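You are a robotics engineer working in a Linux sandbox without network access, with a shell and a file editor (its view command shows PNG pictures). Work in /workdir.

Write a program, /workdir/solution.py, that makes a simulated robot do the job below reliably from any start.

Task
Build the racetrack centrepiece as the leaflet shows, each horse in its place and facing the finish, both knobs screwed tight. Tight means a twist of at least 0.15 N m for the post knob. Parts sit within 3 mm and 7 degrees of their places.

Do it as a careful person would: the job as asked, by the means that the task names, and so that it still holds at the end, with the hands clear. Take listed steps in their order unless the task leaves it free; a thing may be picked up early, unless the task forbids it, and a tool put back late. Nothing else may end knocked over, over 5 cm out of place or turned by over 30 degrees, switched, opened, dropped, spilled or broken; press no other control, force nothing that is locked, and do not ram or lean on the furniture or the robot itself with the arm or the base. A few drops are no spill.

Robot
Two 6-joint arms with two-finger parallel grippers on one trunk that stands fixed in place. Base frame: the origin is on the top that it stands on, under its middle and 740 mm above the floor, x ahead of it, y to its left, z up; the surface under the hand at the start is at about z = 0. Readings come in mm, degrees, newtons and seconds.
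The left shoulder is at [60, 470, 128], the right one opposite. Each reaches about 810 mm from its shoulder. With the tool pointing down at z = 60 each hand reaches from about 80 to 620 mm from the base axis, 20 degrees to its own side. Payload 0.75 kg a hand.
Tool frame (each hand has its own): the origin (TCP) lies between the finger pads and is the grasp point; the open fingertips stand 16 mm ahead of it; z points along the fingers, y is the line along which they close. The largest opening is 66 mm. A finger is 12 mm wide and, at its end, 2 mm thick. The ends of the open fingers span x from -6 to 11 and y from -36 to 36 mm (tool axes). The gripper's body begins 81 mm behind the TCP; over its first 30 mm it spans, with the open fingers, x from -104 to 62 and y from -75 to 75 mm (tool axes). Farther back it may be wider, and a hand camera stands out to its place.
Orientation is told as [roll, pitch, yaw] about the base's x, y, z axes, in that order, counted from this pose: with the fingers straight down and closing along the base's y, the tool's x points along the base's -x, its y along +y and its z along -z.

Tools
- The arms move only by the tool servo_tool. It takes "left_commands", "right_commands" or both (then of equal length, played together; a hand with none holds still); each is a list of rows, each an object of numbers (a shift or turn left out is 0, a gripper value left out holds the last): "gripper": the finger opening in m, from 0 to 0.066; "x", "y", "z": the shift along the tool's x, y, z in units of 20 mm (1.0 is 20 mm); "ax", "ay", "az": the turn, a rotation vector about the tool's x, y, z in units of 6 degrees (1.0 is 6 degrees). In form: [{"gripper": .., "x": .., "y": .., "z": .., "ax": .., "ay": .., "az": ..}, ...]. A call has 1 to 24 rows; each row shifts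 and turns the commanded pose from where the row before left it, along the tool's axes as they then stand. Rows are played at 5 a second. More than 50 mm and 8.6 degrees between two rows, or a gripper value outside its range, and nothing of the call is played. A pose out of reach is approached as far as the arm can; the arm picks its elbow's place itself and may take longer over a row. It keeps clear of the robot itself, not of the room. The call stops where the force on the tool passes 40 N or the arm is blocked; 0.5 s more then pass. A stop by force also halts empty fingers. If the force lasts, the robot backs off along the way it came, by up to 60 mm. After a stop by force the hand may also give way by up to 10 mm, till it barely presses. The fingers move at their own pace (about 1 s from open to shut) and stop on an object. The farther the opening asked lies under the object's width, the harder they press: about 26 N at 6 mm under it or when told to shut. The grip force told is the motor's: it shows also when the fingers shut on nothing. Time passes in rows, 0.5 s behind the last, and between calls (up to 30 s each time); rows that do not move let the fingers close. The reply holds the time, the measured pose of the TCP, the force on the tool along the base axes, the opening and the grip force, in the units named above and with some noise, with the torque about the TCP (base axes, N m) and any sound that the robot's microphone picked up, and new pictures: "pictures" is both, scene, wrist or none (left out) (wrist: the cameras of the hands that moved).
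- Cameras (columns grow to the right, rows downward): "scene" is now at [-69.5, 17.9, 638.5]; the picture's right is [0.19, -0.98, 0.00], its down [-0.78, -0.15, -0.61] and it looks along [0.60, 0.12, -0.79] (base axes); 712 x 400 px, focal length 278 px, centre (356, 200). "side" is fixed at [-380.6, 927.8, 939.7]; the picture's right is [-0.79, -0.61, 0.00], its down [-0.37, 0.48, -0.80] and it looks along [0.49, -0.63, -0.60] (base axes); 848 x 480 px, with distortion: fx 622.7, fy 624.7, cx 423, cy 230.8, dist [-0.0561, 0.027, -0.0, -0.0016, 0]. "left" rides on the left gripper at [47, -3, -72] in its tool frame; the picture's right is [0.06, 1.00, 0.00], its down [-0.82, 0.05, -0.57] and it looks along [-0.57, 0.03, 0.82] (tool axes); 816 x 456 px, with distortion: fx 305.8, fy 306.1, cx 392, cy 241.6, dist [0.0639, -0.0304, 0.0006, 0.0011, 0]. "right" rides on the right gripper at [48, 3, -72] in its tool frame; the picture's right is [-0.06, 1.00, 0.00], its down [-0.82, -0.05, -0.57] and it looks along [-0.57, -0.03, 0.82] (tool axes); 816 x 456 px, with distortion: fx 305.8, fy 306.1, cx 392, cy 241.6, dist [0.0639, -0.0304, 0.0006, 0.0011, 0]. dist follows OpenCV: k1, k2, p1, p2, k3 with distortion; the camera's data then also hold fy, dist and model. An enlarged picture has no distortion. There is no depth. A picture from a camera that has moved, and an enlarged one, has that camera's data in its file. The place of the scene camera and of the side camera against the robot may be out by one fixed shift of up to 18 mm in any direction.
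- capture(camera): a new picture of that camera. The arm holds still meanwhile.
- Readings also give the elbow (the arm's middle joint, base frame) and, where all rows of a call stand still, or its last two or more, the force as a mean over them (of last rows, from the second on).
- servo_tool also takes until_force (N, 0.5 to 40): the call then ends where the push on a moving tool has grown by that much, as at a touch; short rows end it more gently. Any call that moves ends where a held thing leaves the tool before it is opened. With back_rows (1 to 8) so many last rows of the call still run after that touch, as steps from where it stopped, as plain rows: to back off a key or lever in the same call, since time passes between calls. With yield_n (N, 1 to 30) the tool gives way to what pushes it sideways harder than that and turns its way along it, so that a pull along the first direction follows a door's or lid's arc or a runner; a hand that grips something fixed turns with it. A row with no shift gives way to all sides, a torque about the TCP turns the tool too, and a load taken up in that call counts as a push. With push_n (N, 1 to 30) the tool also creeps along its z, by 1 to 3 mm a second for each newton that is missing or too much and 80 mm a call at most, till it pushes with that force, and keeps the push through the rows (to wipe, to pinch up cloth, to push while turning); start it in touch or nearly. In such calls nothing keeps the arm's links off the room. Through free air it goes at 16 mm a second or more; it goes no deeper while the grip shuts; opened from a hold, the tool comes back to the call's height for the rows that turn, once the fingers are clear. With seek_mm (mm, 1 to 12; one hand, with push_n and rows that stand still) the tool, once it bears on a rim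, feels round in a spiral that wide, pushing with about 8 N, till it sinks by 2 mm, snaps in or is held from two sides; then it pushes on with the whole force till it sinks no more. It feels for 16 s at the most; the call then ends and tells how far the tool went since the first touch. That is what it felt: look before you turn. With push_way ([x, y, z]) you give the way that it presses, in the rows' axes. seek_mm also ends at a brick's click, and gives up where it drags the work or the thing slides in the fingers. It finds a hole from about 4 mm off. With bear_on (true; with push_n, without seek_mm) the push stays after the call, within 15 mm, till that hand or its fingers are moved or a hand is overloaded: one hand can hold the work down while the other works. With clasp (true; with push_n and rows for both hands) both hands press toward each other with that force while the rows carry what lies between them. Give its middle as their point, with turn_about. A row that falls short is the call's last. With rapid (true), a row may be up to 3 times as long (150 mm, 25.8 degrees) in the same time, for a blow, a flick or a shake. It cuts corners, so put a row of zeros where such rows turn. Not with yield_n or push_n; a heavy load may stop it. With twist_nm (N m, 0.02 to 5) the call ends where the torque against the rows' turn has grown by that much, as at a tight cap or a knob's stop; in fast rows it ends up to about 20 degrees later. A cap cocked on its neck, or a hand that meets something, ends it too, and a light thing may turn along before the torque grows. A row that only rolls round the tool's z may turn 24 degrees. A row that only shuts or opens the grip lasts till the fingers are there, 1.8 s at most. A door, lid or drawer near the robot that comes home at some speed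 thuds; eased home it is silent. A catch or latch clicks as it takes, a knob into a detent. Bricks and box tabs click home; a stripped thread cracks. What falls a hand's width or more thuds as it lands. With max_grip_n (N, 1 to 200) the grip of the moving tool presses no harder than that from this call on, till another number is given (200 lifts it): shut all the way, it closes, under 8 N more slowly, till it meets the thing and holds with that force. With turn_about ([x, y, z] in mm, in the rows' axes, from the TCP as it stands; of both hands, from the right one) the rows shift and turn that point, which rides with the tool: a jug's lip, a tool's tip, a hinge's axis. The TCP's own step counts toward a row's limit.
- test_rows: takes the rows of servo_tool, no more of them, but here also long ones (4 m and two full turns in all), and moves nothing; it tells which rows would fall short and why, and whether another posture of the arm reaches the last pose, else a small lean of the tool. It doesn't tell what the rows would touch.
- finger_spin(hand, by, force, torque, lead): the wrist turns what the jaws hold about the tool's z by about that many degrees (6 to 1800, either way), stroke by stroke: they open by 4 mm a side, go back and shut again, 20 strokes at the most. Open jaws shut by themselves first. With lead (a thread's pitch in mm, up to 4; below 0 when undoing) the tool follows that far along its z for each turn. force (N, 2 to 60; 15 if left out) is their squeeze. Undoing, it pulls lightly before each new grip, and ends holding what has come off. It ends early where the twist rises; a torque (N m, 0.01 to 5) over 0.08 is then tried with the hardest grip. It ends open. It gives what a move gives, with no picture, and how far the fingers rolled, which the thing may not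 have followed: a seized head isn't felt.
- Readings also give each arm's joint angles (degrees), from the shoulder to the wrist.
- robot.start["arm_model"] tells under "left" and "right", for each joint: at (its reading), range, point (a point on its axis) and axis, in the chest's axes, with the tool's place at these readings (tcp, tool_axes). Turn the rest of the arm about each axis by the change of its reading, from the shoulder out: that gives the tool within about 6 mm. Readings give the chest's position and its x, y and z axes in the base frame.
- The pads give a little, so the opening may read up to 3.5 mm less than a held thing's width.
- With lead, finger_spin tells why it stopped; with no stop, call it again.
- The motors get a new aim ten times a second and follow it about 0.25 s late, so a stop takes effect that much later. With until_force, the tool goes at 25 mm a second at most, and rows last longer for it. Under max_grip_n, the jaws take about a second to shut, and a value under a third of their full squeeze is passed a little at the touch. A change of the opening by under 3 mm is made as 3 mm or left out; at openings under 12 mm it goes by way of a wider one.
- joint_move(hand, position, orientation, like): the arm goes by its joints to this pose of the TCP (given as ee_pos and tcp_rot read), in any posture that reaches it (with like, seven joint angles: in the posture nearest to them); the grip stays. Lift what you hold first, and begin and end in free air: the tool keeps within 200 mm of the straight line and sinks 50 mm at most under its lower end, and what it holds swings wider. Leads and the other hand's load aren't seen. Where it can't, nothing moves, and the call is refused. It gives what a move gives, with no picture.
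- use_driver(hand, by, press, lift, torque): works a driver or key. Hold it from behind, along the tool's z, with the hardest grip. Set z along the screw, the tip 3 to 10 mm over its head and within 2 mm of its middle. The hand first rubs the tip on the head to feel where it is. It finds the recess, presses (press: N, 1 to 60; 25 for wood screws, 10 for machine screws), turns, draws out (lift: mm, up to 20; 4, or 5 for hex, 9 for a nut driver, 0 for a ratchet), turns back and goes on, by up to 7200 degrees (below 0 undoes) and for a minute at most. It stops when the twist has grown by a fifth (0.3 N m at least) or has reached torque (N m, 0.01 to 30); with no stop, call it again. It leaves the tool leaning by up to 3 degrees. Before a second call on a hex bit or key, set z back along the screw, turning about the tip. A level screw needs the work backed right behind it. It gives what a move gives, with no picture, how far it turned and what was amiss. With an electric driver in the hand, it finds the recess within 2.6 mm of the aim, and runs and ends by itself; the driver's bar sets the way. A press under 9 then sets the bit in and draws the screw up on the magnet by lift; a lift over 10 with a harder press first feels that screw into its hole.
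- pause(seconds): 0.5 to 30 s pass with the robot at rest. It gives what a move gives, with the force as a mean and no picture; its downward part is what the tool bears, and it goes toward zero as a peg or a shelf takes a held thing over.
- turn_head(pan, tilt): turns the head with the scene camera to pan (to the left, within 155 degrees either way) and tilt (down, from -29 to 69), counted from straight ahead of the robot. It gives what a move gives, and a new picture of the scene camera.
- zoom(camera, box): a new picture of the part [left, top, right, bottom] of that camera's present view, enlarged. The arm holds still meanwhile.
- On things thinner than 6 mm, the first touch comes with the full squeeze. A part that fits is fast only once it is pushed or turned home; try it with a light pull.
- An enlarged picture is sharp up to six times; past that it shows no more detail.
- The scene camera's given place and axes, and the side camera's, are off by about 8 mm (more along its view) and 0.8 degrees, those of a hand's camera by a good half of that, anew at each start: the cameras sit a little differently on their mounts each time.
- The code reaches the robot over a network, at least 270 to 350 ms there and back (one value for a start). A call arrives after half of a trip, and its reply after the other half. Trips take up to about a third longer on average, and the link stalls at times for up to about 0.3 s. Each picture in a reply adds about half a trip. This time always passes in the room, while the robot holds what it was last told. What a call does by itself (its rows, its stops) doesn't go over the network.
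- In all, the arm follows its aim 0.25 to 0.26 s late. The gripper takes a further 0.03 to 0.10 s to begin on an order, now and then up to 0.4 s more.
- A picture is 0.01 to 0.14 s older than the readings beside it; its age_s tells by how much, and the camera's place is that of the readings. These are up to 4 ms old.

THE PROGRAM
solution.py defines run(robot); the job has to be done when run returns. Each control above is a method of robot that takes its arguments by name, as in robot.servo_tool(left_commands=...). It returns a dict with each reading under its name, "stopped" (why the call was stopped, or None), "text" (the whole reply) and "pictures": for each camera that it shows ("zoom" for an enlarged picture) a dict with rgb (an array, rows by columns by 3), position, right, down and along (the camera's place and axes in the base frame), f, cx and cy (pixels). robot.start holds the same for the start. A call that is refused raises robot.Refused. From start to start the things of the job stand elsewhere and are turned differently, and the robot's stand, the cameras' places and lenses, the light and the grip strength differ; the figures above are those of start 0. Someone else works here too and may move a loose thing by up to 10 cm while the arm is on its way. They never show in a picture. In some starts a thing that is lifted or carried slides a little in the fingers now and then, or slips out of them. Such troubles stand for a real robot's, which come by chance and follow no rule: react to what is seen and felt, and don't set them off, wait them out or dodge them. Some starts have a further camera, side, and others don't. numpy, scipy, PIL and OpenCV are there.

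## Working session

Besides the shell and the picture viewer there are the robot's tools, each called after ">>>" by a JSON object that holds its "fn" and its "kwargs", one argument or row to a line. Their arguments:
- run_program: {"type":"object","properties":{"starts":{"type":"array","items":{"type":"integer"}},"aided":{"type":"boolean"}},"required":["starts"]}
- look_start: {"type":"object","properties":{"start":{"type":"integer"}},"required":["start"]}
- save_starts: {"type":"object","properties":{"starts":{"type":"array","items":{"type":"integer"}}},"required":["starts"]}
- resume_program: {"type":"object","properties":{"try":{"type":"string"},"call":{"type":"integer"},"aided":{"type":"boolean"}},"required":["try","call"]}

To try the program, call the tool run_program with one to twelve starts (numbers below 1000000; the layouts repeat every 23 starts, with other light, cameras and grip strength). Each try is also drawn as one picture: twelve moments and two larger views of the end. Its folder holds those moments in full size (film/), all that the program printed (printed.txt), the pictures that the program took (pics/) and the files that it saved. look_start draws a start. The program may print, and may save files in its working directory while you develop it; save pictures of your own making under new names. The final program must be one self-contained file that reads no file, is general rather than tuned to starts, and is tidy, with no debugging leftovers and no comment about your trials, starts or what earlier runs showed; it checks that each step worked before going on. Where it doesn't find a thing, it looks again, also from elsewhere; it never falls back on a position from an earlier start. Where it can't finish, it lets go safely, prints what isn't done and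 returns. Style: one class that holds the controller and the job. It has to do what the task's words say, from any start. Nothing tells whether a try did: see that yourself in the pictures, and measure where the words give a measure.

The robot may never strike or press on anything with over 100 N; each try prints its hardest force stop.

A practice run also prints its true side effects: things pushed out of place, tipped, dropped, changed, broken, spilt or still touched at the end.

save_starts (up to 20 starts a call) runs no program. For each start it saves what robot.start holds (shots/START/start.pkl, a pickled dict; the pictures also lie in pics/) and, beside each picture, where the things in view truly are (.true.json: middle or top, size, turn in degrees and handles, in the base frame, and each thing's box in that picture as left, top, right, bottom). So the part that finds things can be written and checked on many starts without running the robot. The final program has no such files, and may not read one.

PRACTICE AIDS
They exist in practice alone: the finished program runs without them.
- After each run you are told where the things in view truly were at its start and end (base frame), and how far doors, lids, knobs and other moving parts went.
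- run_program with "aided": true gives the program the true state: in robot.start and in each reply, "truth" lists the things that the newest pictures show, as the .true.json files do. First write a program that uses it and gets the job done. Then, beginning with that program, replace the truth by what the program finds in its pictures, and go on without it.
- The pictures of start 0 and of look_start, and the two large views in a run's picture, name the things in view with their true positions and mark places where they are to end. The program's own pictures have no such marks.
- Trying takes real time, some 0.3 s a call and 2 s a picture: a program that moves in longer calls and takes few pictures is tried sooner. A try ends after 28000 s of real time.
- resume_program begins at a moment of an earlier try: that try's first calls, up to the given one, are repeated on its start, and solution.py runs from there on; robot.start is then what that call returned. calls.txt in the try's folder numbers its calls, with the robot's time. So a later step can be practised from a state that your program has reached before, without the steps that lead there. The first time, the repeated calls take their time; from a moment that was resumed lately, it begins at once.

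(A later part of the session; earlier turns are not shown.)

View /workdir/runs/011_start24/film.png

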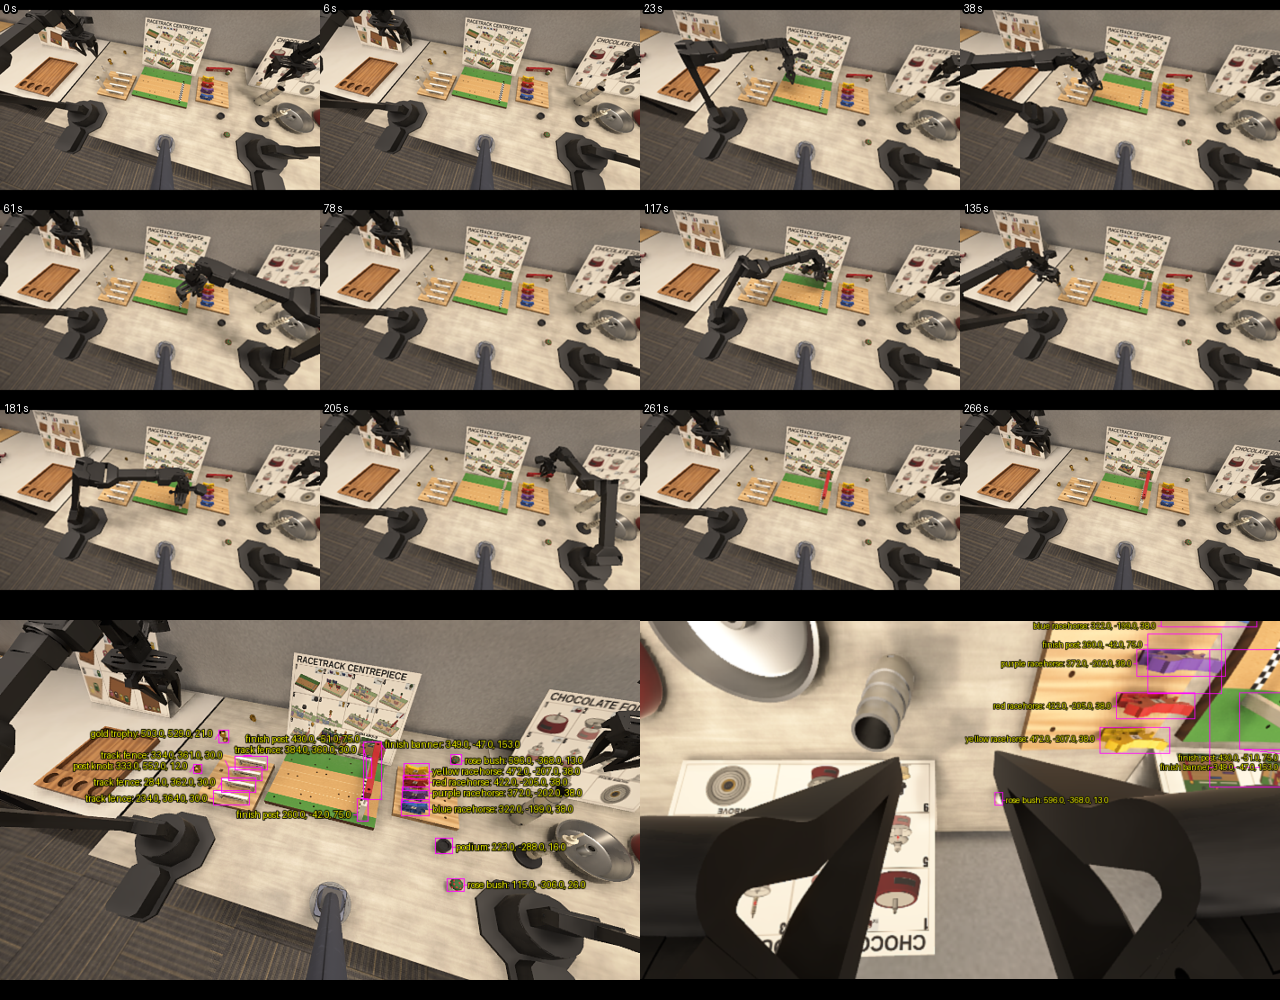

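```bash
cd /workdir && wc -l src/*.py exp/*.py && cat mk.sh mkx.sh
```

```text
    49 src/00_head.py
   131 src/01_geom.py
   201 src/02_shapes.py
   210 src/03_vision.py
   218 src/10_core.py
   169 src/20_calib.py
   149 src/30_plan.py
   119 src/40_find.py
   102 src/50_hold.py
   205 src/60_move.py
    35 src/70_job.py
    23 exp/common.py
    16 exp/e1.py
    25 exp/e2.py
    45 exp/e3.py
    31 exp/e4.py
    11 exp/e5.py
    29 exp/e6.py
    15 exp/e7.py
    31 exp/e8.py
    14 exp/e9.py
    19 exp/k0.py
    44 exp/lib0.py
    62 exp/v0.py
  1953 total
#!/bin/bash
cd /workdir
cat $(ls src/*.py | grep -v 99_) > lib.py
if [ -z "$1" ]; then cat src/*.py > solution.py; else cat lib.py dev.py $1 > solution.py; fi
python3 -m py_compile solution.py
#!/bin/bash
cd /workdir; cat exp/common.py exp/$1.py > tmp/e.py; ./mk.sh tmp/e.py
```

```bash
cd /workdir && cat src/00_head.py src/01_geom.py src/02_shapes.py
```

```text
"""Builds the racetrack centrepiece with two soft arms."""
from functools import cache
from types import SimpleNamespace as Record

import cv2
import numpy as np
from numpy.linalg import inv, norm
from scipy.optimize import least_squares
from scipy.spatial import ConvexHull
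from scipy.spatial.transform import Rotation

HANDS = ("left", "right")
OTHER = {"left": "right", "right": "left"}
TOOL_DOWN = np.diag([-1.0, 1.0, -1.0])
TOOL_ON_WRIST = np.array([[0.0, 0.0, 1.0], [0.0, 1.0, 0.0], [-1.0, 0.0, 0.0]])
JOINTS = [0, 1, 3, 4, 5, 6]
WIDEST = 66.0
FINGERTIPS = 16.0
APPROACH = 55.0
HOVER = 12.0
STATION_COST = 4.0
# Clearances: fingers to floors and to things, palm and links to floors and to things, the arm to itself.
LEAST_ROOM = np.array([1.5, 1.5, 8.0, 8.0, 3.0])
GOOD_ROOM = np.array([4.5, 7.0, 25.0, 25.0, 14.0])

# Board frame: origin on the top face midway between the two post sockets,
# x along the track towards the finish, y towards the infield.
BOARD_HEIGHT = 20.0
TRAY_HEIGHT = 18.0
PEG = 11.0
BOARD_X = (-310.0, 50.0)
BOARD_Y = (-108.0, 150.0)
TRACK_Y = 72.0
WORK_X = (-760.0, 570.0)
WORK_Y = (-410.0, 385.0)
HOLES = np.array([
    (-230, 126), (-150, 126), (-70, 126), (-283, 85), (-193, 85), (-148, 85), (-58, 85),
    (-177, 53), (-143, 53), (-272, 18), (-238, 18), (-82, -17), (-48, -17), (-202, -52),
    (-168, -52), (-283, -85), (-193, -85), (-148, -85), (-58, -85), (0, 85), (0, -85)], float)
HOLES = np.c_[HOLES, np.zeros(len(HOLES))]


class Trouble(Exception):
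    """A step did not work out; lost names a part whose pose can no longer be trusted."""

    def __init__(self, message, lost=None):
        super().__init__(message)
        self.lost = lost


# ---------------------------------------------------------------- rigid motions (mm, degrees)

def frame(rotation=np.eye(3), origin=(0, 0, 0)):
    rotation = np.asarray(rotation, float)
    out = np.zeros(np.broadcast_shapes(rotation.shape[:-2], np.shape(origin)[:-1]) + (4, 4))
    out[..., :3, :3] = rotation
    out[..., :3, 3] = origin
    out[..., 3, 3] = 1
    return out


def turn(axis, degrees):
    """Rotation matrices about the x (0), y (1) or z (2) axis."""
    angle = np.radians(degrees)
    i, j = (axis + 1) % 3, (axis + 2) % 3
    out = np.zeros(np.shape(angle) + (3, 3))
    out[..., axis, axis] = 1
    out[..., i, i] = out[..., j, j] = np.cos(angle)
    out[..., j, i] = np.sin(angle)
    out[..., i, j] = -np.sin(angle)
    return out


def shift(x=0.0, y=0.0, z=0.0):
    return frame(origin=(x, y, z))


def motion(step):
    """The frame for six numbers: a shift and a rotation vector."""
    step = np.asarray(step, float)
    return frame(Rotation.from_rotvec(step[..., 3:], degrees=True).as_matrix(), step[..., :3])


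def amount(pose):
    """The six numbers of a frame."""
    vector = Rotation.from_matrix(pose[..., :3, :3]).as_rotvec(degrees=True)
    return np.concatenate([pose[..., :3, 3], vector], -1)


def carry(pose, points):
    return np.asarray(points, float) @ np.swapaxes(pose[..., :3, :3], -1, -2) + (
        pose[..., None, :3, 3] if pose.ndim > 2 else pose[:3, 3])


def unit(vector):
    vector = np.asarray(vector, float)
    return vector / np.maximum(norm(vector, axis=-1, keepdims=True), 1e-12)


def angle_between(a, b):
    return np.degrees(np.arccos(np.clip(np.sum(unit(a) * unit(b), -1), -1, 1)))


def heading(vector):
    return np.degrees(np.arctan2(vector[..., 1], vector[..., 0]))


def blend(start, end, shares):
    """Frames on the straight way between two frames."""
    return start @ motion(np.outer(shares, amount(inv(start) @ end)))


# ---------------------------------------------------------------- cameras

def make_view(picture, pose):
    """A picture with its lens; pixel centres lie at whole numbers."""
    return Record(rgb=np.asarray(picture["rgb"]), pose=pose,
                  focal=np.array([picture["f"], picture.get("fy", picture["f"])], float),
                  centre=np.array([picture["cx"], picture["cy"]]) - 0.5,
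                  dist=np.array(picture.get("dist", np.zeros(5)), float))


def told_pose(picture):
    u, _, vt = np.linalg.svd(np.array([picture["right"], picture["down"], picture["along"]], float).T)
    return frame(u @ vt, picture["position"])


def project(view, points, pose=None):
    pose = view.pose if pose is None else pose
    local = (np.asarray(points, float) - pose[:3, 3]) @ pose[:3, :3]
    depth = np.maximum(local[..., 2], 1e-3)
    x, y = local[..., 0] / depth, local[..., 1] / depth
    if view.dist.any():
        k1, k2, p1, p2, k3 = view.dist
        r2 = np.minimum(x * x + y * y, 2.6)
        gain = 1 + r2 * (k1 + r2 * (k2 + r2 * k3))
        x, y = (x * gain + 2 * p1 * x * y + p2 * (r2 + 2 * x * x),
                y * gain + 2 * p2 * x * y + p1 * (r2 + 2 * y * y))
    return np.stack([x, y], -1) * view.focal + view.centre


def sight(view, pixels):
    """Unit rays through pixels, in the base frame."""
    flat = (np.asarray(pixels, float).reshape(-1, 2) - view.centre) / view.focal
    if view.dist.any():
        flat = cv2.undistortPointsIter(flat[:, None], np.eye(3), view.dist, None, None, (1, 20, 0))[:, 0]
    return unit(np.c_[flat, np.ones(len(flat))] @ view.pose[:3, :3].T)


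def onto_level(view, pixels, height):
    rays = sight(view, pixels)
    reach = (height - view.pose[2, 3]) / np.minimum(rays[:, 2], -1e-3)
    return view.pose[:3, 3] + rays * reach[:, None]


def sample(image, pixels):
    """Interpolated values of an image at pixels of any shape."""
    flat = np.asarray(pixels, np.float32).reshape(-1, 2)
    count = len(flat)
    flat = np.pad(flat, ((0, -count % 256), (0, 0))).reshape(-1, 256, 2)
    values = cv2.remap(image, flat, None, cv2.INTER_LINEAR, borderMode=cv2.BORDER_REPLICATE)
    return values.reshape((-1,) + image.shape[2:])[:count].reshape(np.shape(pixels)[:-1] + image.shape[2:])


def in_picture(view, pixels, margin=0):
    size = np.array(view.rgb.shape[1::-1])
    return np.all((pixels >= margin) & (pixels <= size - 1 - margin), -1)


def dark_spots(rgb, widest=31):
    """Centres of small dark blobs on a lighter ground."""
    value = cv2.GaussianBlur(rgb.max(2).astype(np.float32), (0, 0), 0.6)
    ground = cv2.morphologyEx(value, cv2.MORPH_CLOSE, np.ones((widest, widest), np.uint8))
    mask = (value < 0.58 * ground) & (ground > 35)
    _, _, stats, centres = cv2.connectedComponentsWithStats(mask.astype(np.uint8))
    left, top, width, height, area = stats[1:].T
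    keep = ((area > 6) & (area < widest * widest) & (area > 0.45 * width * height) & (left > 0) & (top > 0)
            & (left + width < rgb.shape[1]) & (top + height < rgb.shape[0]))
    return centres[1:][keep]

# ---------------------------------------------------------------- shapes, as unions of convex solids

def block(xs, ys, zs):
    return np.array([(x, y, z) for x in xs for y in ys for z in zs], float)


def plate(profile, half):
    return np.array([(x, y, z) for x, z in profile for y in (-half, half)], float)


def lathe(profile, x=0.0, y=0.0, sides=20):
    ring = np.radians(np.arange(sides) * 360 / sides)
    gain = 2 / (1 + np.cos(np.pi / sides))
    return np.array([(x + gain * r * np.cos(a), y + gain * r * np.sin(a), z) for r, z in profile for a in ring])


def peg(x=0.0):
    return "wood", lathe([(3, 0), (3, 1.3 - PEG), (1.7, -PEG)], x, sides=10)


def faces(points):
    """The outward planes of a convex solid."""
    planes = ConvexHull(points).equations
    return planes[np.sort(np.unique(planes.round(3) + 0.0, axis=0, return_index=True)[1])]


def bulk(points):
    """The planes of a simple solid, filled up to a common count, for collision checks."""
    planes = faces(points)
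    return planes[np.arange(10) % len(planes)]


def make_shape(*solids, coarse=None):
    """A shape from (paint, corners) pairs; coarse gives simple solids round it in place of its bounding box."""
    edges, sides, paints = [], [], []
    for paint, points in solids:
        hull = ConvexHull(points)
        for facet, neighbours in enumerate(hull.neighbors):
            for corner, other in enumerate(neighbours):
                if facet < other and hull.equations[facet, :3] @ hull.equations[other, :3] < 0.99999:
                    edges.append(points[np.delete(hull.simplices[facet], corner)])
                    sides.append(hull.equations[[facet, other]])
                    paints.append(paint)
    planes = [faces(points) for _, points in solids]
    corners = np.concatenate([points for _, points in solids])
    low, high = corners.min(0), corners.max(0)
    return Record(
        solids=[points for _, points in solids], coats=[paint for paint, _ in solids],
        corners=corners, middle=(low + high) / 2, radius=norm(high - low) / 2,
        edges=np.array(edges), sides=np.array(sides), paints=np.array(paints),
        planes=np.concatenate(planes), starts=np.cumsum([0] + [len(p) for p in planes[:-1]]),
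        bulk=np.array([bulk(points) for points in coarse or [block(*zip(low, high))]]))


def depth_in(shape, points):
    """For each point and each of a shape's solids, about how far the point lies outside; below 0 inside."""
    return np.maximum.reduceat(points @ shape.planes[:, :3].T + shape.planes[:, 3], shape.starts, 1)


def simple_shape(paint, *solids):
    return make_shape(*[(paint, points) for points in solids], coarse=solids)


def skin(corners, spacing=15.0):
    """Points over the faces of a solid whose eight corners are in the order of a block's."""
    points = corners.reshape(2, 2, 2, 3)
    for axis in range(3):
        near, far = np.moveaxis(points, axis, 0)
        count = int(norm(far - near, axis=-1).max() / spacing) + 2
        points = np.moveaxis(np.linspace(near, far, count), 0, axis)
    outside = np.ones(points.shape[:3], bool)
    outside[1:-1, 1:-1, 1:-1] = False
    return points[outside]


def finger_solids(opening):
    """Each finger as three tapering pieces; a section is z, its x range and its y range from the inner face's tip."""
    sections = [(FINGERTIPS, (-5.5, 7), (0, 2)), (-34, (-20, 23), (3.6, 24)), (-44, (-22, 31), (4.3, 32)),
                (-72, (-26, 33), (6.3, 33))]
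    return [np.array([(s[1][i], side * (opening / 2 + s[2][j]), s[0]) for i in (0, 1) for j in (0, 1) for s in pair])
            for side in (-1, 1) for pair in zip(sections, sections[1:])]


PALM = [block((-26, 26), (-75, 75), (-112, -70)), block((-12, 12), (-12, 12), (-72, -58)),
        block((26, 62), (-16, 16), (-104, -68)), block((-104, -55), (-22, 22), (-140, -84)),
        block((-60, 34), (-34, 34), (-160, -108)), block((-32, 32), (-34, 34), (-225, -160))]
PALM_SKIN = [skin(solid, 18) for solid in PALM]
PALM_SHAPE = simple_shape("black", *PALM[:2], *PALM[3:])


@cache
def fingers(opening):
    shape = simple_shape("black", *finger_solids(opening))
    shape.skins = [skin(solid, 12) for solid in shape.solids]
    return shape


def horse_shape(colour):
    pieces = [
        [(-39, 35.5), (-36, 38.5), (-23, 40), (-18.5, 38), (-22.5, 32.5), (-30, 31.5)],
        [(-37, 46.5), (-29.5, 41), (-27, 38), (-36, 38.5)],
        [(-22.5, 32.5), (-18.5, 38), (2, 37), (19, 31.5), (17.5, 20.5), (-13, 17), (-19, 20.5)],
        [(2, 37), (16, 46), (25, 47.5), (30, 46), (22.5, 36.5), (19, 31.5)],
        [(25, 47.5), (29.5, 52), (30, 46)],
        [(22.5, 36.5), (30, 46), (37, 37.5), (38.5, 35), (36, 31.5), (32, 32)],
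        [(17.5, 27), (24.5, 25), (22.5, 20), (17.5, 20.5)], [(24.5, 25), (37, 15.5), (35.5, 12), (22.5, 20)],
        [(10, 19), (17.5, 20.5), (20, 14), (14, 15)], [(20, 14), (11, 7.5), (8.5, 11), (14, 15)],
        [(-11, 17.5), (-13, 15.5), (-19, 13), (-23.5, 15), (-18.5, 18)], [(-19, 13), (-23.5, 7), (-27, 8), (-23.5, 15)],
        [(-22, 29), (-19, 20.5), (-28, 18.5), (-30, 23.5)], [(-28, 18.5), (-35, 13), (-38, 16), (-30, 23.5)]]
    return make_shape(*[(colour, plate(piece, 6)) for piece in pieces],
                      (colour, block((-30, 30), (-7, 7), (0, 6))), peg(-17), peg(17))


def make_grasps(shape, holds, symmetry):
    """Tool frames on a part, and the part's width at each; the fingers close along the part's y."""
    tools, widths = [], []
    for x, z, width, depth in holds:
        for tilt in (-8, -4, 4, 8, *range(-180, 180, 15)):
            for flip in (0, 180)[:1 + (symmetry == 1)]:
                tool = frame(turn(1, tilt) @ turn(2, flip) @ TOOL_DOWN, (x, 0, z)) @ shift(z=depth - FINGERTIPS)
                if depth_in(shape, carry(tool, np.concatenate(PALM_SKIN))).min() > 7:
                    tools.append(tool)
                    widths.append(width)
    return np.array(tools), np.array(widths)


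def make_kind(shape, paint, symmetry, sink=PEG, holds=(), rests=()):
    """A kind of part, whose frame stands on its seat, into which it sinks by so much.

    A hold is (x, z, width, depth of the fingertips); rests are the (axis, angle) turns by which it can lie,
    the usual one first."""
    coloured = np.concatenate([points for points, coat in zip(shape.solids, shape.coats) if coat == paint])
    spots = np.random.default_rng(0).uniform(coloured.min(0), coloured.max(0), (900, 3))
    grasps, widths = make_grasps(shape, holds, symmetry)
    return Record(shape=shape, paint=paint, symmetry=frame(turn(2, np.arange(symmetry) * 360 / symmetry)),
                  round=symmetry > 4, sink=sink, foot=-shape.corners[:, 2].min(), grasps=grasps, widths=widths,
                  core=spots[depth_in(shape, spots)[:, np.array(shape.coats) == paint].min(1) < 0][:120],
                  rests=[turn(axis, angle) for axis, angle in rests])


UPRIGHT = (0, 0)
KINDS = {colour + " horse": make_kind(horse_shape(colour), colour, 1, holds=[(0, 26, 13, 4)],
                                      rests=[UPRIGHT, (0, 88.5), (0, -88.5)])
         for colour in ("purple", "yellow", "blue", "red")}
KINDS["fence"] = make_kind(
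    make_shape(("white", block((-58, 58), (-5, 5), (24, 34))), ("white", block((-45, 45), (-2.5, 2.5), (10, 15))),
               *[("white", block((x - 4.5, x + 4.5), (-4.5, 4.5), (0, 24))) for x in (-45, 45)], peg(-45), peg(45)),
    "white", 2, holds=[(x, 28, 10, 7) for x in (0, -20, 20)], rests=[UPRIGHT, (0, 90), (0, 180)])
KINDS["bush"] = make_kind(
    make_shape(("leaves", lathe([(10.5, 16), (13.2, 20), (14.7, 26), (13.4, 32), (9, 37.4), (1, 40.3)])),
               ("white", lathe([(10.8, 0), (12.4, 16)])), peg()),
    "leaves", 24, holds=[(0, 21, 29, 9), (0, 24, 29, 5)], rests=[UPRIGHT, (1, 82)])
KINDS["podium"] = make_kind(
    make_shape(("black", lathe([(19, 0), (19, 20)])), peg()),
    "black", 24, holds=[(0, 11, 38, 5)], rests=[UPRIGHT, (1, 32.5), (1, 180), (1, 90)])
KINDS["trophy"] = make_kind(
    make_shape(("gold", lathe([(11, 0), (11, 6.5), (3, 10)])), ("gold", lathe([(3, 9), (3, 19)], sides=10)),
               ("gold", lathe([(4, 18), (10, 21.7), (12.5, 29.5), (13, 42)]))),
    "gold", 24, 6, holds=[(0, 34, 26, 6)], rests=[UPRIGHT, (1, 87), (1, 180)])
KINDS["post"] = make_kind(
    make_shape(("white", block((-8, 8), (-8, 8), (0, 84))), ("wood", block((-4.8, 4.8), (-4.8, 4.8), (-PEG, 0))),
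               ("steel", lathe([(3, 84), (3, 118), (1.6, 120)], sides=10))),
    "white", 4, holds=[(0, 62, 16, 4), (0, 46, 16, 4)], rests=[UPRIGHT, (1, 90)])
KINDS["banner"] = make_kind(
    make_shape(("red", block((-96, 96), (-9, 9), (0, 26)))),
    "red", 2, 36, holds=[(x, 13, 18, 5) for x in (0, -30, 30)], rests=[UPRIGHT, (0, 90)])
KINDS["knob"] = make_kind(
    make_shape(("gold", lathe([(8, 11), (12, 13.5), (12.6, 24), (9, 29), (3, 31)])), ("gold", lathe([(8, 0), (8, 12)]))),
    "gold", 24, 10, holds=[(0, 20, 25, 6)], rests=[(1, 93), UPRIGHT, (1, 73)])

# The leaflet's steps: each part with its place in the board's frame.
STEPS = [
    ("purple horse", (-255, 18, 0), 0), ("yellow horse", (-185, -52, 0), 0), ("blue horse", (-160, 53, 0), 0),
    ("red horse", (-65, -17, 0), 0), ("fence", (-103, 85, 0), 0), ("fence", (-103, -85, 0), 0),
    ("fence", (-238, 85, 0), 0), ("fence", (-238, -85, 0), 0), ("bush", (-230, 126, 0), 0), ("bush", (-70, 126, 0), 0),
    ("podium", (-150, 126, 0), 0), ("trophy", (-150, 126, 14), 0), ("post", (0, 85, 0), 0), ("post", (0, -85, 0), 0),
    ("banner", (0, 0, 84), 90), ("knob", (0, 85, 110), 0), ("knob", (0, -85, 110), 0)]
# Where the kit packs its white parts, in their tray's frame.
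SLOTS = {"fence": [(30, y) for y in (-78, -28, 22, 72)], "post": [(-70, -53), (-70, 27)]}

BOARD = make_shape(("wood", block(BOARD_X, BOARD_Y, (-BOARD_HEIGHT, 0))))
GRASS = make_shape(*[("grass", block(BOARD_X, ys, (-0.1, 0))) for ys in ((BOARD_Y[0], -TRACK_Y), (TRACK_Y, BOARD_Y[1]))])
MOUTHS = make_shape(*[("dark", block((x - 5, x + 5), (y - 5, y + 5), (-0.1, 0)) if x == 0 else
                       lathe([(3.15, -0.1), (3.15, 0)], x, y, 10)) for x, y, _ in HOLES])
TRAY = make_kind(make_shape(("tray", block((-100, 100), (-100, 100), (-TRAY_HEIGHT, 0)))), "tray", 4, rests=[UPRIGHT])
LEAFLET = make_shape(("white", plate([(0, 0), (1, 0), (164, 281), (163, 282)], 210) @ turn(2, 90).T),
                     coarse=[plate([(-2, 0), (200, 0), (166, 284), (161, 284)], 211) @ turn(2, 90).T])
TABLE = simple_shape("table", block((-3000, 3000), (-3000, 3000), (-100, 0)))
# Kept clear, counted from the board: the wall behind it and the bench space of the kit beside it.
SURROUNDINGS = simple_shape(
    "table", block((-3000, 3000), (388, 600), (-20, 1500)), block((440, 900), (190, 400), (-20, 290)),
    lathe([(32, -20), (28, 175)], 487, 65, 8), lathe([(40, -20), (40, 0)], 493, -65, 8),
    lathe([(22, 0), (22, 190)], 493, -65, 8), block((570, 900), (-120, 130), (-20, 70)))
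ARM_BASE = simple_shape("black", lathe([(110, 0), (110, 22)], sides=8), lathe([(72, 0), (66, 85)], sides=8),
                        lathe([(56, 0), (56, 165)], sides=8), block((-200, 0), (-70, 70), (0, 75)))
UPPER_ARM = simple_shape("black", block((-30, 330), (-42, 42), (-50, 50)))
FOREARM = simple_shape("black", block((-35, 325), (-42, 42), (-34, 34)))
POLE = simple_shape("black", lathe([(52, 0), (52, 45)], 5, 0, 8),
                    np.r_[block((-25, 35), (-30, 30), (0,)), block((-90, -28), (-35, 35), (400,))],
                    np.r_[block((-90, -28), (-35, 35), (400,)), block((-130, -30), (-50, 50), (700,))])
```

```bash
cd /workdir && cat src/03_vision.py
```

```text
# ---------------------------------------------------------------- laying shapes over pictures

# Hue (middle, spread), saturation (least, most) and value (least, most).
PAINTS = {
    "red": ((0, 18), (0.35, 2), (0.08, 2)), "blue": ((222, 24), (0.3, 2), (0.1, 2)),
    "purple": ((285, 36), (0.24, 2), (0.08, 2)), "yellow": ((46, 11), (0.62, 2), (0.25, 2)),
    "leaves": ((105, 50), (0.25, 2), (0.06, 0.62)), "black": ((0, 200), (-1, 0.5), (-1, 0.36)),
    "white": ((0, 200), (-1, 0.36), (0.3, 2)), "gold": ((40, 14), (0.45, 2), (0.08, 2)),
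    "grass": ((110, 35), (0.3, 2), (0.15, 2)), "wood": ((30, 14), (0.32, 0.75), (0.2, 2)),
    "tray": ((0, 200), (0.29, 2), (0.1, 2)), "dark": ((0, 200), (-1, 2), (-1, 0.3)), "steel": ((0, 200), (-1, 2), (-1, 2))}
SCATTER = np.r_[np.zeros((1, 6)), np.random.default_rng(0).normal(size=(239, 6))]


def enters(shape, pose, origin, targets, margin=0.0):
    """Where each ray from the origin first meets a shape, as a share of the way to its target; inf for a miss."""
    planes = shape.planes @ inv(pose)
    height = planes[:, :3] @ origin + planes[:, 3] - margin
    slope = (targets - origin) @ planes[:, :3].T
    with np.errstate(divide="ignore", invalid="ignore"):
        share = -height / slope
    first = np.maximum.reduceat(np.where(slope < 0, share, 0), shape.starts, 1)
    last = np.minimum.reduceat(np.where(slope >= 0, share, np.inf), shape.starts, 1)
    return np.where((first > 0) & (first < last), first, np.inf).min(1)


def in_sight(origin, points, screens):
    """Which points none of the (shape, pose, margin) screens hides."""
    free = np.ones(len(points), bool)
    if len(points):
        rays = unit(points - origin)
        for shape, pose, margin in screens:
            centre = carry(pose, shape.middle) - origin
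            near = free & (norm(centre - rays * np.maximum(rays @ centre, 0)[:, None], axis=1) < shape.radius + margin)
            if near.any():
                free[near] = enters(shape, pose, origin, points[near], margin) > 1
    return free


def outline(shape, pose, view, screens=(), count=320):
    """Points on what the view shows of a shape's outline, with their outward directions."""
    camera = view.pose[:3, 3]
    facing = shape.sides @ np.r_[carry(inv(pose), camera), 1] > 0
    rim = np.flatnonzero(facing[:, 0] != facing[:, 1])
    ends = carry(pose, shape.edges[rim])
    along = ends[:, 1] - ends[:, 0]
    reach = np.cumsum(norm(np.cross(along, unit(ends[:, 0] - camera)), axis=1))
    spacing = max(reach[-1] / count, 0.8)
    marks = np.arange(spacing / 2, reach[-1], spacing)
    edge = np.searchsorted(reach, marks)
    points = ends[edge, 1] - along[edge] * ((reach[edge] - marks) / np.diff(reach, prepend=0)[edge])[:, None]
    outward = unit(np.cross(along[edge], points - camera))
    outward *= np.sign(np.sum(outward * (shape.sides[rim[edge], :, :3].sum(1) @ pose[:3, :3].T), 1))[:, None]
    keep = np.isinf(enters(shape, pose, camera, points + 0.4 * outward))
    whole = max(keep.sum(), 1)
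    keep &= in_picture(view, project(view, points), 4) & (unit(points - camera) @ view.pose[:3, 2] > 0.55)
    keep[keep] = in_sight(camera, points[keep], screens)
    return Record(points=points[keep], outward=outward[keep], along=unit(along[edge][keep]),
                  paints=shape.paints[rim[edge]][keep], share=keep.sum() / whole, spacing=spacing)


def paint_match(rgb, paint):
    """From 0 to 1, how well colours agree with a paint."""
    hue, saturation, value = np.moveaxis(cv2.cvtColor(rgb.astype(np.float32) / 255, cv2.COLOR_RGB2HSV), -1, 0)
    (middle, spread), *ranges = PAINTS[paint]
    match = np.clip((spread - np.abs((hue - middle + 180) % 360 - 180)) / 8 + 0.5, 0, 1)
    for level, (low, high) in zip((saturation, value), ranges):
        match *= np.clip(np.minimum(level - low, high - level) / 0.1 + 0.5, 0, 1)
    return match


def edge_lines(view, shape, pose, screens, reach, count):
    """Looks across a shape's outline in a view; gives the edges met, in mm outwards, and how much each counts."""
    rim = outline(shape, pose, view, screens, count)
    if len(rim.points) < 6:
        return None
    pixels = project(view, rim.points)
    along = unit(project(view, rim.points + 0.1 * rim.along) - pixels)
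    across = along[:, ::-1] * (1, -1)
    scale = np.sum((project(view, rim.points + 0.1 * rim.outward) - pixels) * across, 1) / 0.1
    across, scale = across * np.sign(scale)[:, None], np.maximum(np.abs(scale), 0.05)
    half = int(min(reach * np.median(scale), 45)) + 6
    steps = np.arange(-half, half + 1.0)
    spots = pixels[:, None] + steps[:, None] * across[:, None]
    colours = sum(sample(view.rgb, spots + side * along[:, None]).astype(np.float32) for side in (-1.2, 0, 1.2)) / 3
    colours = (colours[:, :-2] + 2 * colours[:, 1:-1] + colours[:, 2:]) / 4
    jump = norm(colours[:, 2:] - colours[:, :-2], axis=2)
    before, here, after = jump[:, 1:-3], jump[:, 2:-2], jump[:, 3:-1]
    inner, outer = colours[:, :-6], colours[:, 6:]
    contrast = here / ((inner + outer).mean(2) / 2 + 30)
    weight = ((here > before) & (here >= after)) * contrast ** 2 / (contrast ** 2 + 0.07 ** 2)
    weight *= in_picture(view, spots[:, 4:-4], 2)
    for paint in set(rim.paints):
        weight[rim.paints == paint] *= 0.45 + 0.55 * paint_match(inner[rim.paints == paint], paint)
    place = (steps[4:-4] + 0.5 * (before - after) / np.minimum(before - 2 * here + after, -1e-6)) / scale[:, None]
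    best = np.argsort(-weight, 1)[:, :6]
    rim.place, rim.weight = np.take_along_axis(place, best, 1), np.take_along_axis(weight, best, 1)
    rim.grain = np.maximum(0.4, 0.8 / scale)
    return rim


def settle(slopes, place, weight, grain, prior, reach):
    """The step, in units of its doubt, that brings the outline onto the most edges."""
    def support(steps, blur):
        gap = place - (steps @ slopes.T)[..., None]
        return weight * np.exp(-0.5 * gap ** 2 / (grain[:, None] ** 2 + blur ** 2))

    def worth(steps, blur):
        return support(steps, blur).max(-1).sum(-1) - 0.01 * len(slopes) * np.sum((steps + prior) ** 2, -1)

    trials = SCATTER[:int(np.clip(reach * 30, 8, len(SCATTER))), :slopes.shape[1]]
    trials = trials * min(1, reach / 2.5 / np.sqrt(np.mean(np.sum(slopes ** 2, 1))))
    steps = trials[np.argsort(-worth(trials, reach / 7))[:4]]
    for blur in np.geomspace(reach / 5, 0.1, 7):
        shares = support(steps, blur)
        shares /= shares.sum(-1, keepdims=True) + 0.15
        trust = 0.15 / (grain ** 2 + blur ** 2)
        stiffness = np.einsum("kn,ni,nj->kij", shares.sum(-1) * trust, slopes, slopes) + np.eye(slopes.shape[1])
        pull = ((shares * place).sum(-1) * trust) @ slopes - prior
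        steps = np.linalg.solve(stiffness, pull[..., None])[..., 0]
    best = worth(steps, 0).argmax()
    return steps[best], support(steps[best], 0.3).max(-1), inv(stiffness[best])


def fit_together(members, looks, doubt, pivot, passes=3, count=260):
    """The motion that brings (shape, pose) members onto their outlines in (view, screens) looks.

    doubt holds six spreads, in mm and degrees, along and about the axes of the pivot frame."""
    doubt = np.asarray(doubt, float)
    free = doubt > 0
    radius = max(shape.radius for shape, _ in members)
    reach = 2.5 * np.hypot(doubt[:3].max(), np.radians(doubt[3:].max()) * radius * 0.8)
    total, found = np.zeros(6), Record(move=np.eye(4), score=0.0, share=0.0, spread=doubt, scores=[])
    for _ in range(passes):
        rims = [edge_lines(view, shape, found.move @ pose, [screen for screen in screens if screen[1] is not pose], reach, count)
                for view, screens in looks for shape, pose in members]
        seen = [rim for rim in rims if rim is not None]
        if not seen:
            return Record(move=np.eye(4), score=0.0, share=0.0, spread=doubt, scores=[])
        points, outward, place, weight, grain = (np.concatenate([getattr(rim, name) for rim in seen])
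                                                 for name in ("points", "outward", "place", "weight", "grain"))
        points, outward = carry(inv(pivot), points) - total[:3], outward @ pivot[:3, :3]
        slopes = (np.c_[outward, np.radians(np.cross(points, outward))] * doubt)[:, free]
        step, support, spread = settle(slopes, place, weight, grain, total[free] / doubt[free], reach)
        total[free] += step * doubt[free]
        found.move, found.score = pivot @ motion(total) @ inv(pivot), support.mean()
        found.share, found.spread = max(rim.share for rim in seen), np.zeros(6)
        found.spread[free] = np.sqrt(np.diag(spread)) * doubt[free]
        found.scores = [(len(part), round(float(part.mean()), 2)) for part in np.split(support, np.cumsum([len(rim.points) for rim in seen])[:-1])]
        reach = max(reach / 2.5, 1.5)
    return found


def fit_shape(shape, pose, looks, doubt, pivot=None, **options):
    pivot = shift(*carry(pose, shape.middle)) if pivot is None else pivot
    found = fit_together([(shape, pose)], looks, doubt, pivot, **options)
    found.pose = found.move @ pose
    return found


def stamp(image, view, corners, value):
    """Paints a convex solid's place in a view."""
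    if carry(inv(view.pose), corners)[:, 2].min() > 5:
        cv2.fillConvexPoly(image, cv2.convexHull(project(view, corners).clip(-9999, 9999).astype(np.int32)), value)


def paint_map(view, paint, known, grounds=None):
    """Where a view shows a paint outside the known (shape, pose) pairs and, given grounds, unlike what lies round it."""
    rgb = cv2.GaussianBlur(view.rgb, (0, 0), 0.8)
    found = paint_match(rgb, paint)
    if grounds is not None:
        shrink = min(view.pose[2, 3] / view.focal[0] / 5, 1)
        ground = cv2.medianBlur(cv2.resize(rgb, None, fx=shrink, fy=shrink, interpolation=cv2.INTER_AREA), 21)
        ground = cv2.resize(ground, rgb.shape[1::-1]).astype(np.float32)
        labels = np.zeros(rgb.shape[:2], np.uint8)
        for label, corners in enumerate(grounds, 1):
            stamp(labels, view, corners, label)
        for label in np.unique(labels[labels > 0]):
            ground[labels == label] = np.median(rgb[labels == label], 0)
        unlike = norm(rgb - ground, axis=2) / (ground.mean(2) + 30)
        found *= np.clip(unlike / np.where(labels > 0, 0.3, 0.12) - 0.7, 0, 1)
    for shape, pose in known:
        for solid in shape.solids:
            stamp(found, view, carry(pose, solid), 0)
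    return found


def resting(kind, rest, place, floor):
    """The pose of a part that is turned by rest and lies on a floor with its middle over a place."""
    height = floor - (kind.shape.corners @ rest.T)[:, 2].min()
    return frame(rest, np.r_[np.asarray(place)[:2] - (rest @ kind.shape.middle)[:2], height])


def placings(kind, view, found, seed, floor):
    """Poses near a point in which a part would cover the most of a paint map, each with a handicap for rare rests."""
    span = max(kind.shape.radius / 3, 6)
    shifts = np.stack(np.meshgrid(*[np.linspace(-span, span, min(int(span / 2.5), 8) * 2 + 1)] * 2, 0), -1).reshape(-1, 3)
    trials = []
    for order, rest in enumerate(kind.rests):
        plugged = floor > 0 and rest[2, 2] > 0.99
        pose = resting(kind, rest, (0, 0), floor - kind.foot * plugged)
        centre = carry(pose, kind.core.mean(0))
        place = onto_level(view, project(view, seed), centre[2])[0] * (1, 1, 0)
        sweep = 360 / len(kind.symmetry) if abs(rest[2, 2]) > 0.99 else 360
        poses = frame(turn(2, np.arange(0, sweep, min(400 / kind.shape.radius, 24))), place) @ shift(*-centre[:2]) @ pose
        cover = sample(found, project(view, carry(poses, kind.core)[:, None] + shifts[:, None])).mean(2)
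        cover -= 0.001 * norm(shifts, axis=1)
        for k in np.argsort(-cover.max(1))[:15 if kind.round else 4]:
            trials.append((cover[k].max(), shift(*shifts[cover[k].argmax()]) @ poses[k], 0.1 * (order > 0)))
    most = max(trial[0] for trial in trials)
    return [trial[1:] for trial in trials if trial[0] > max(0.3, 0.75 * most)]
```

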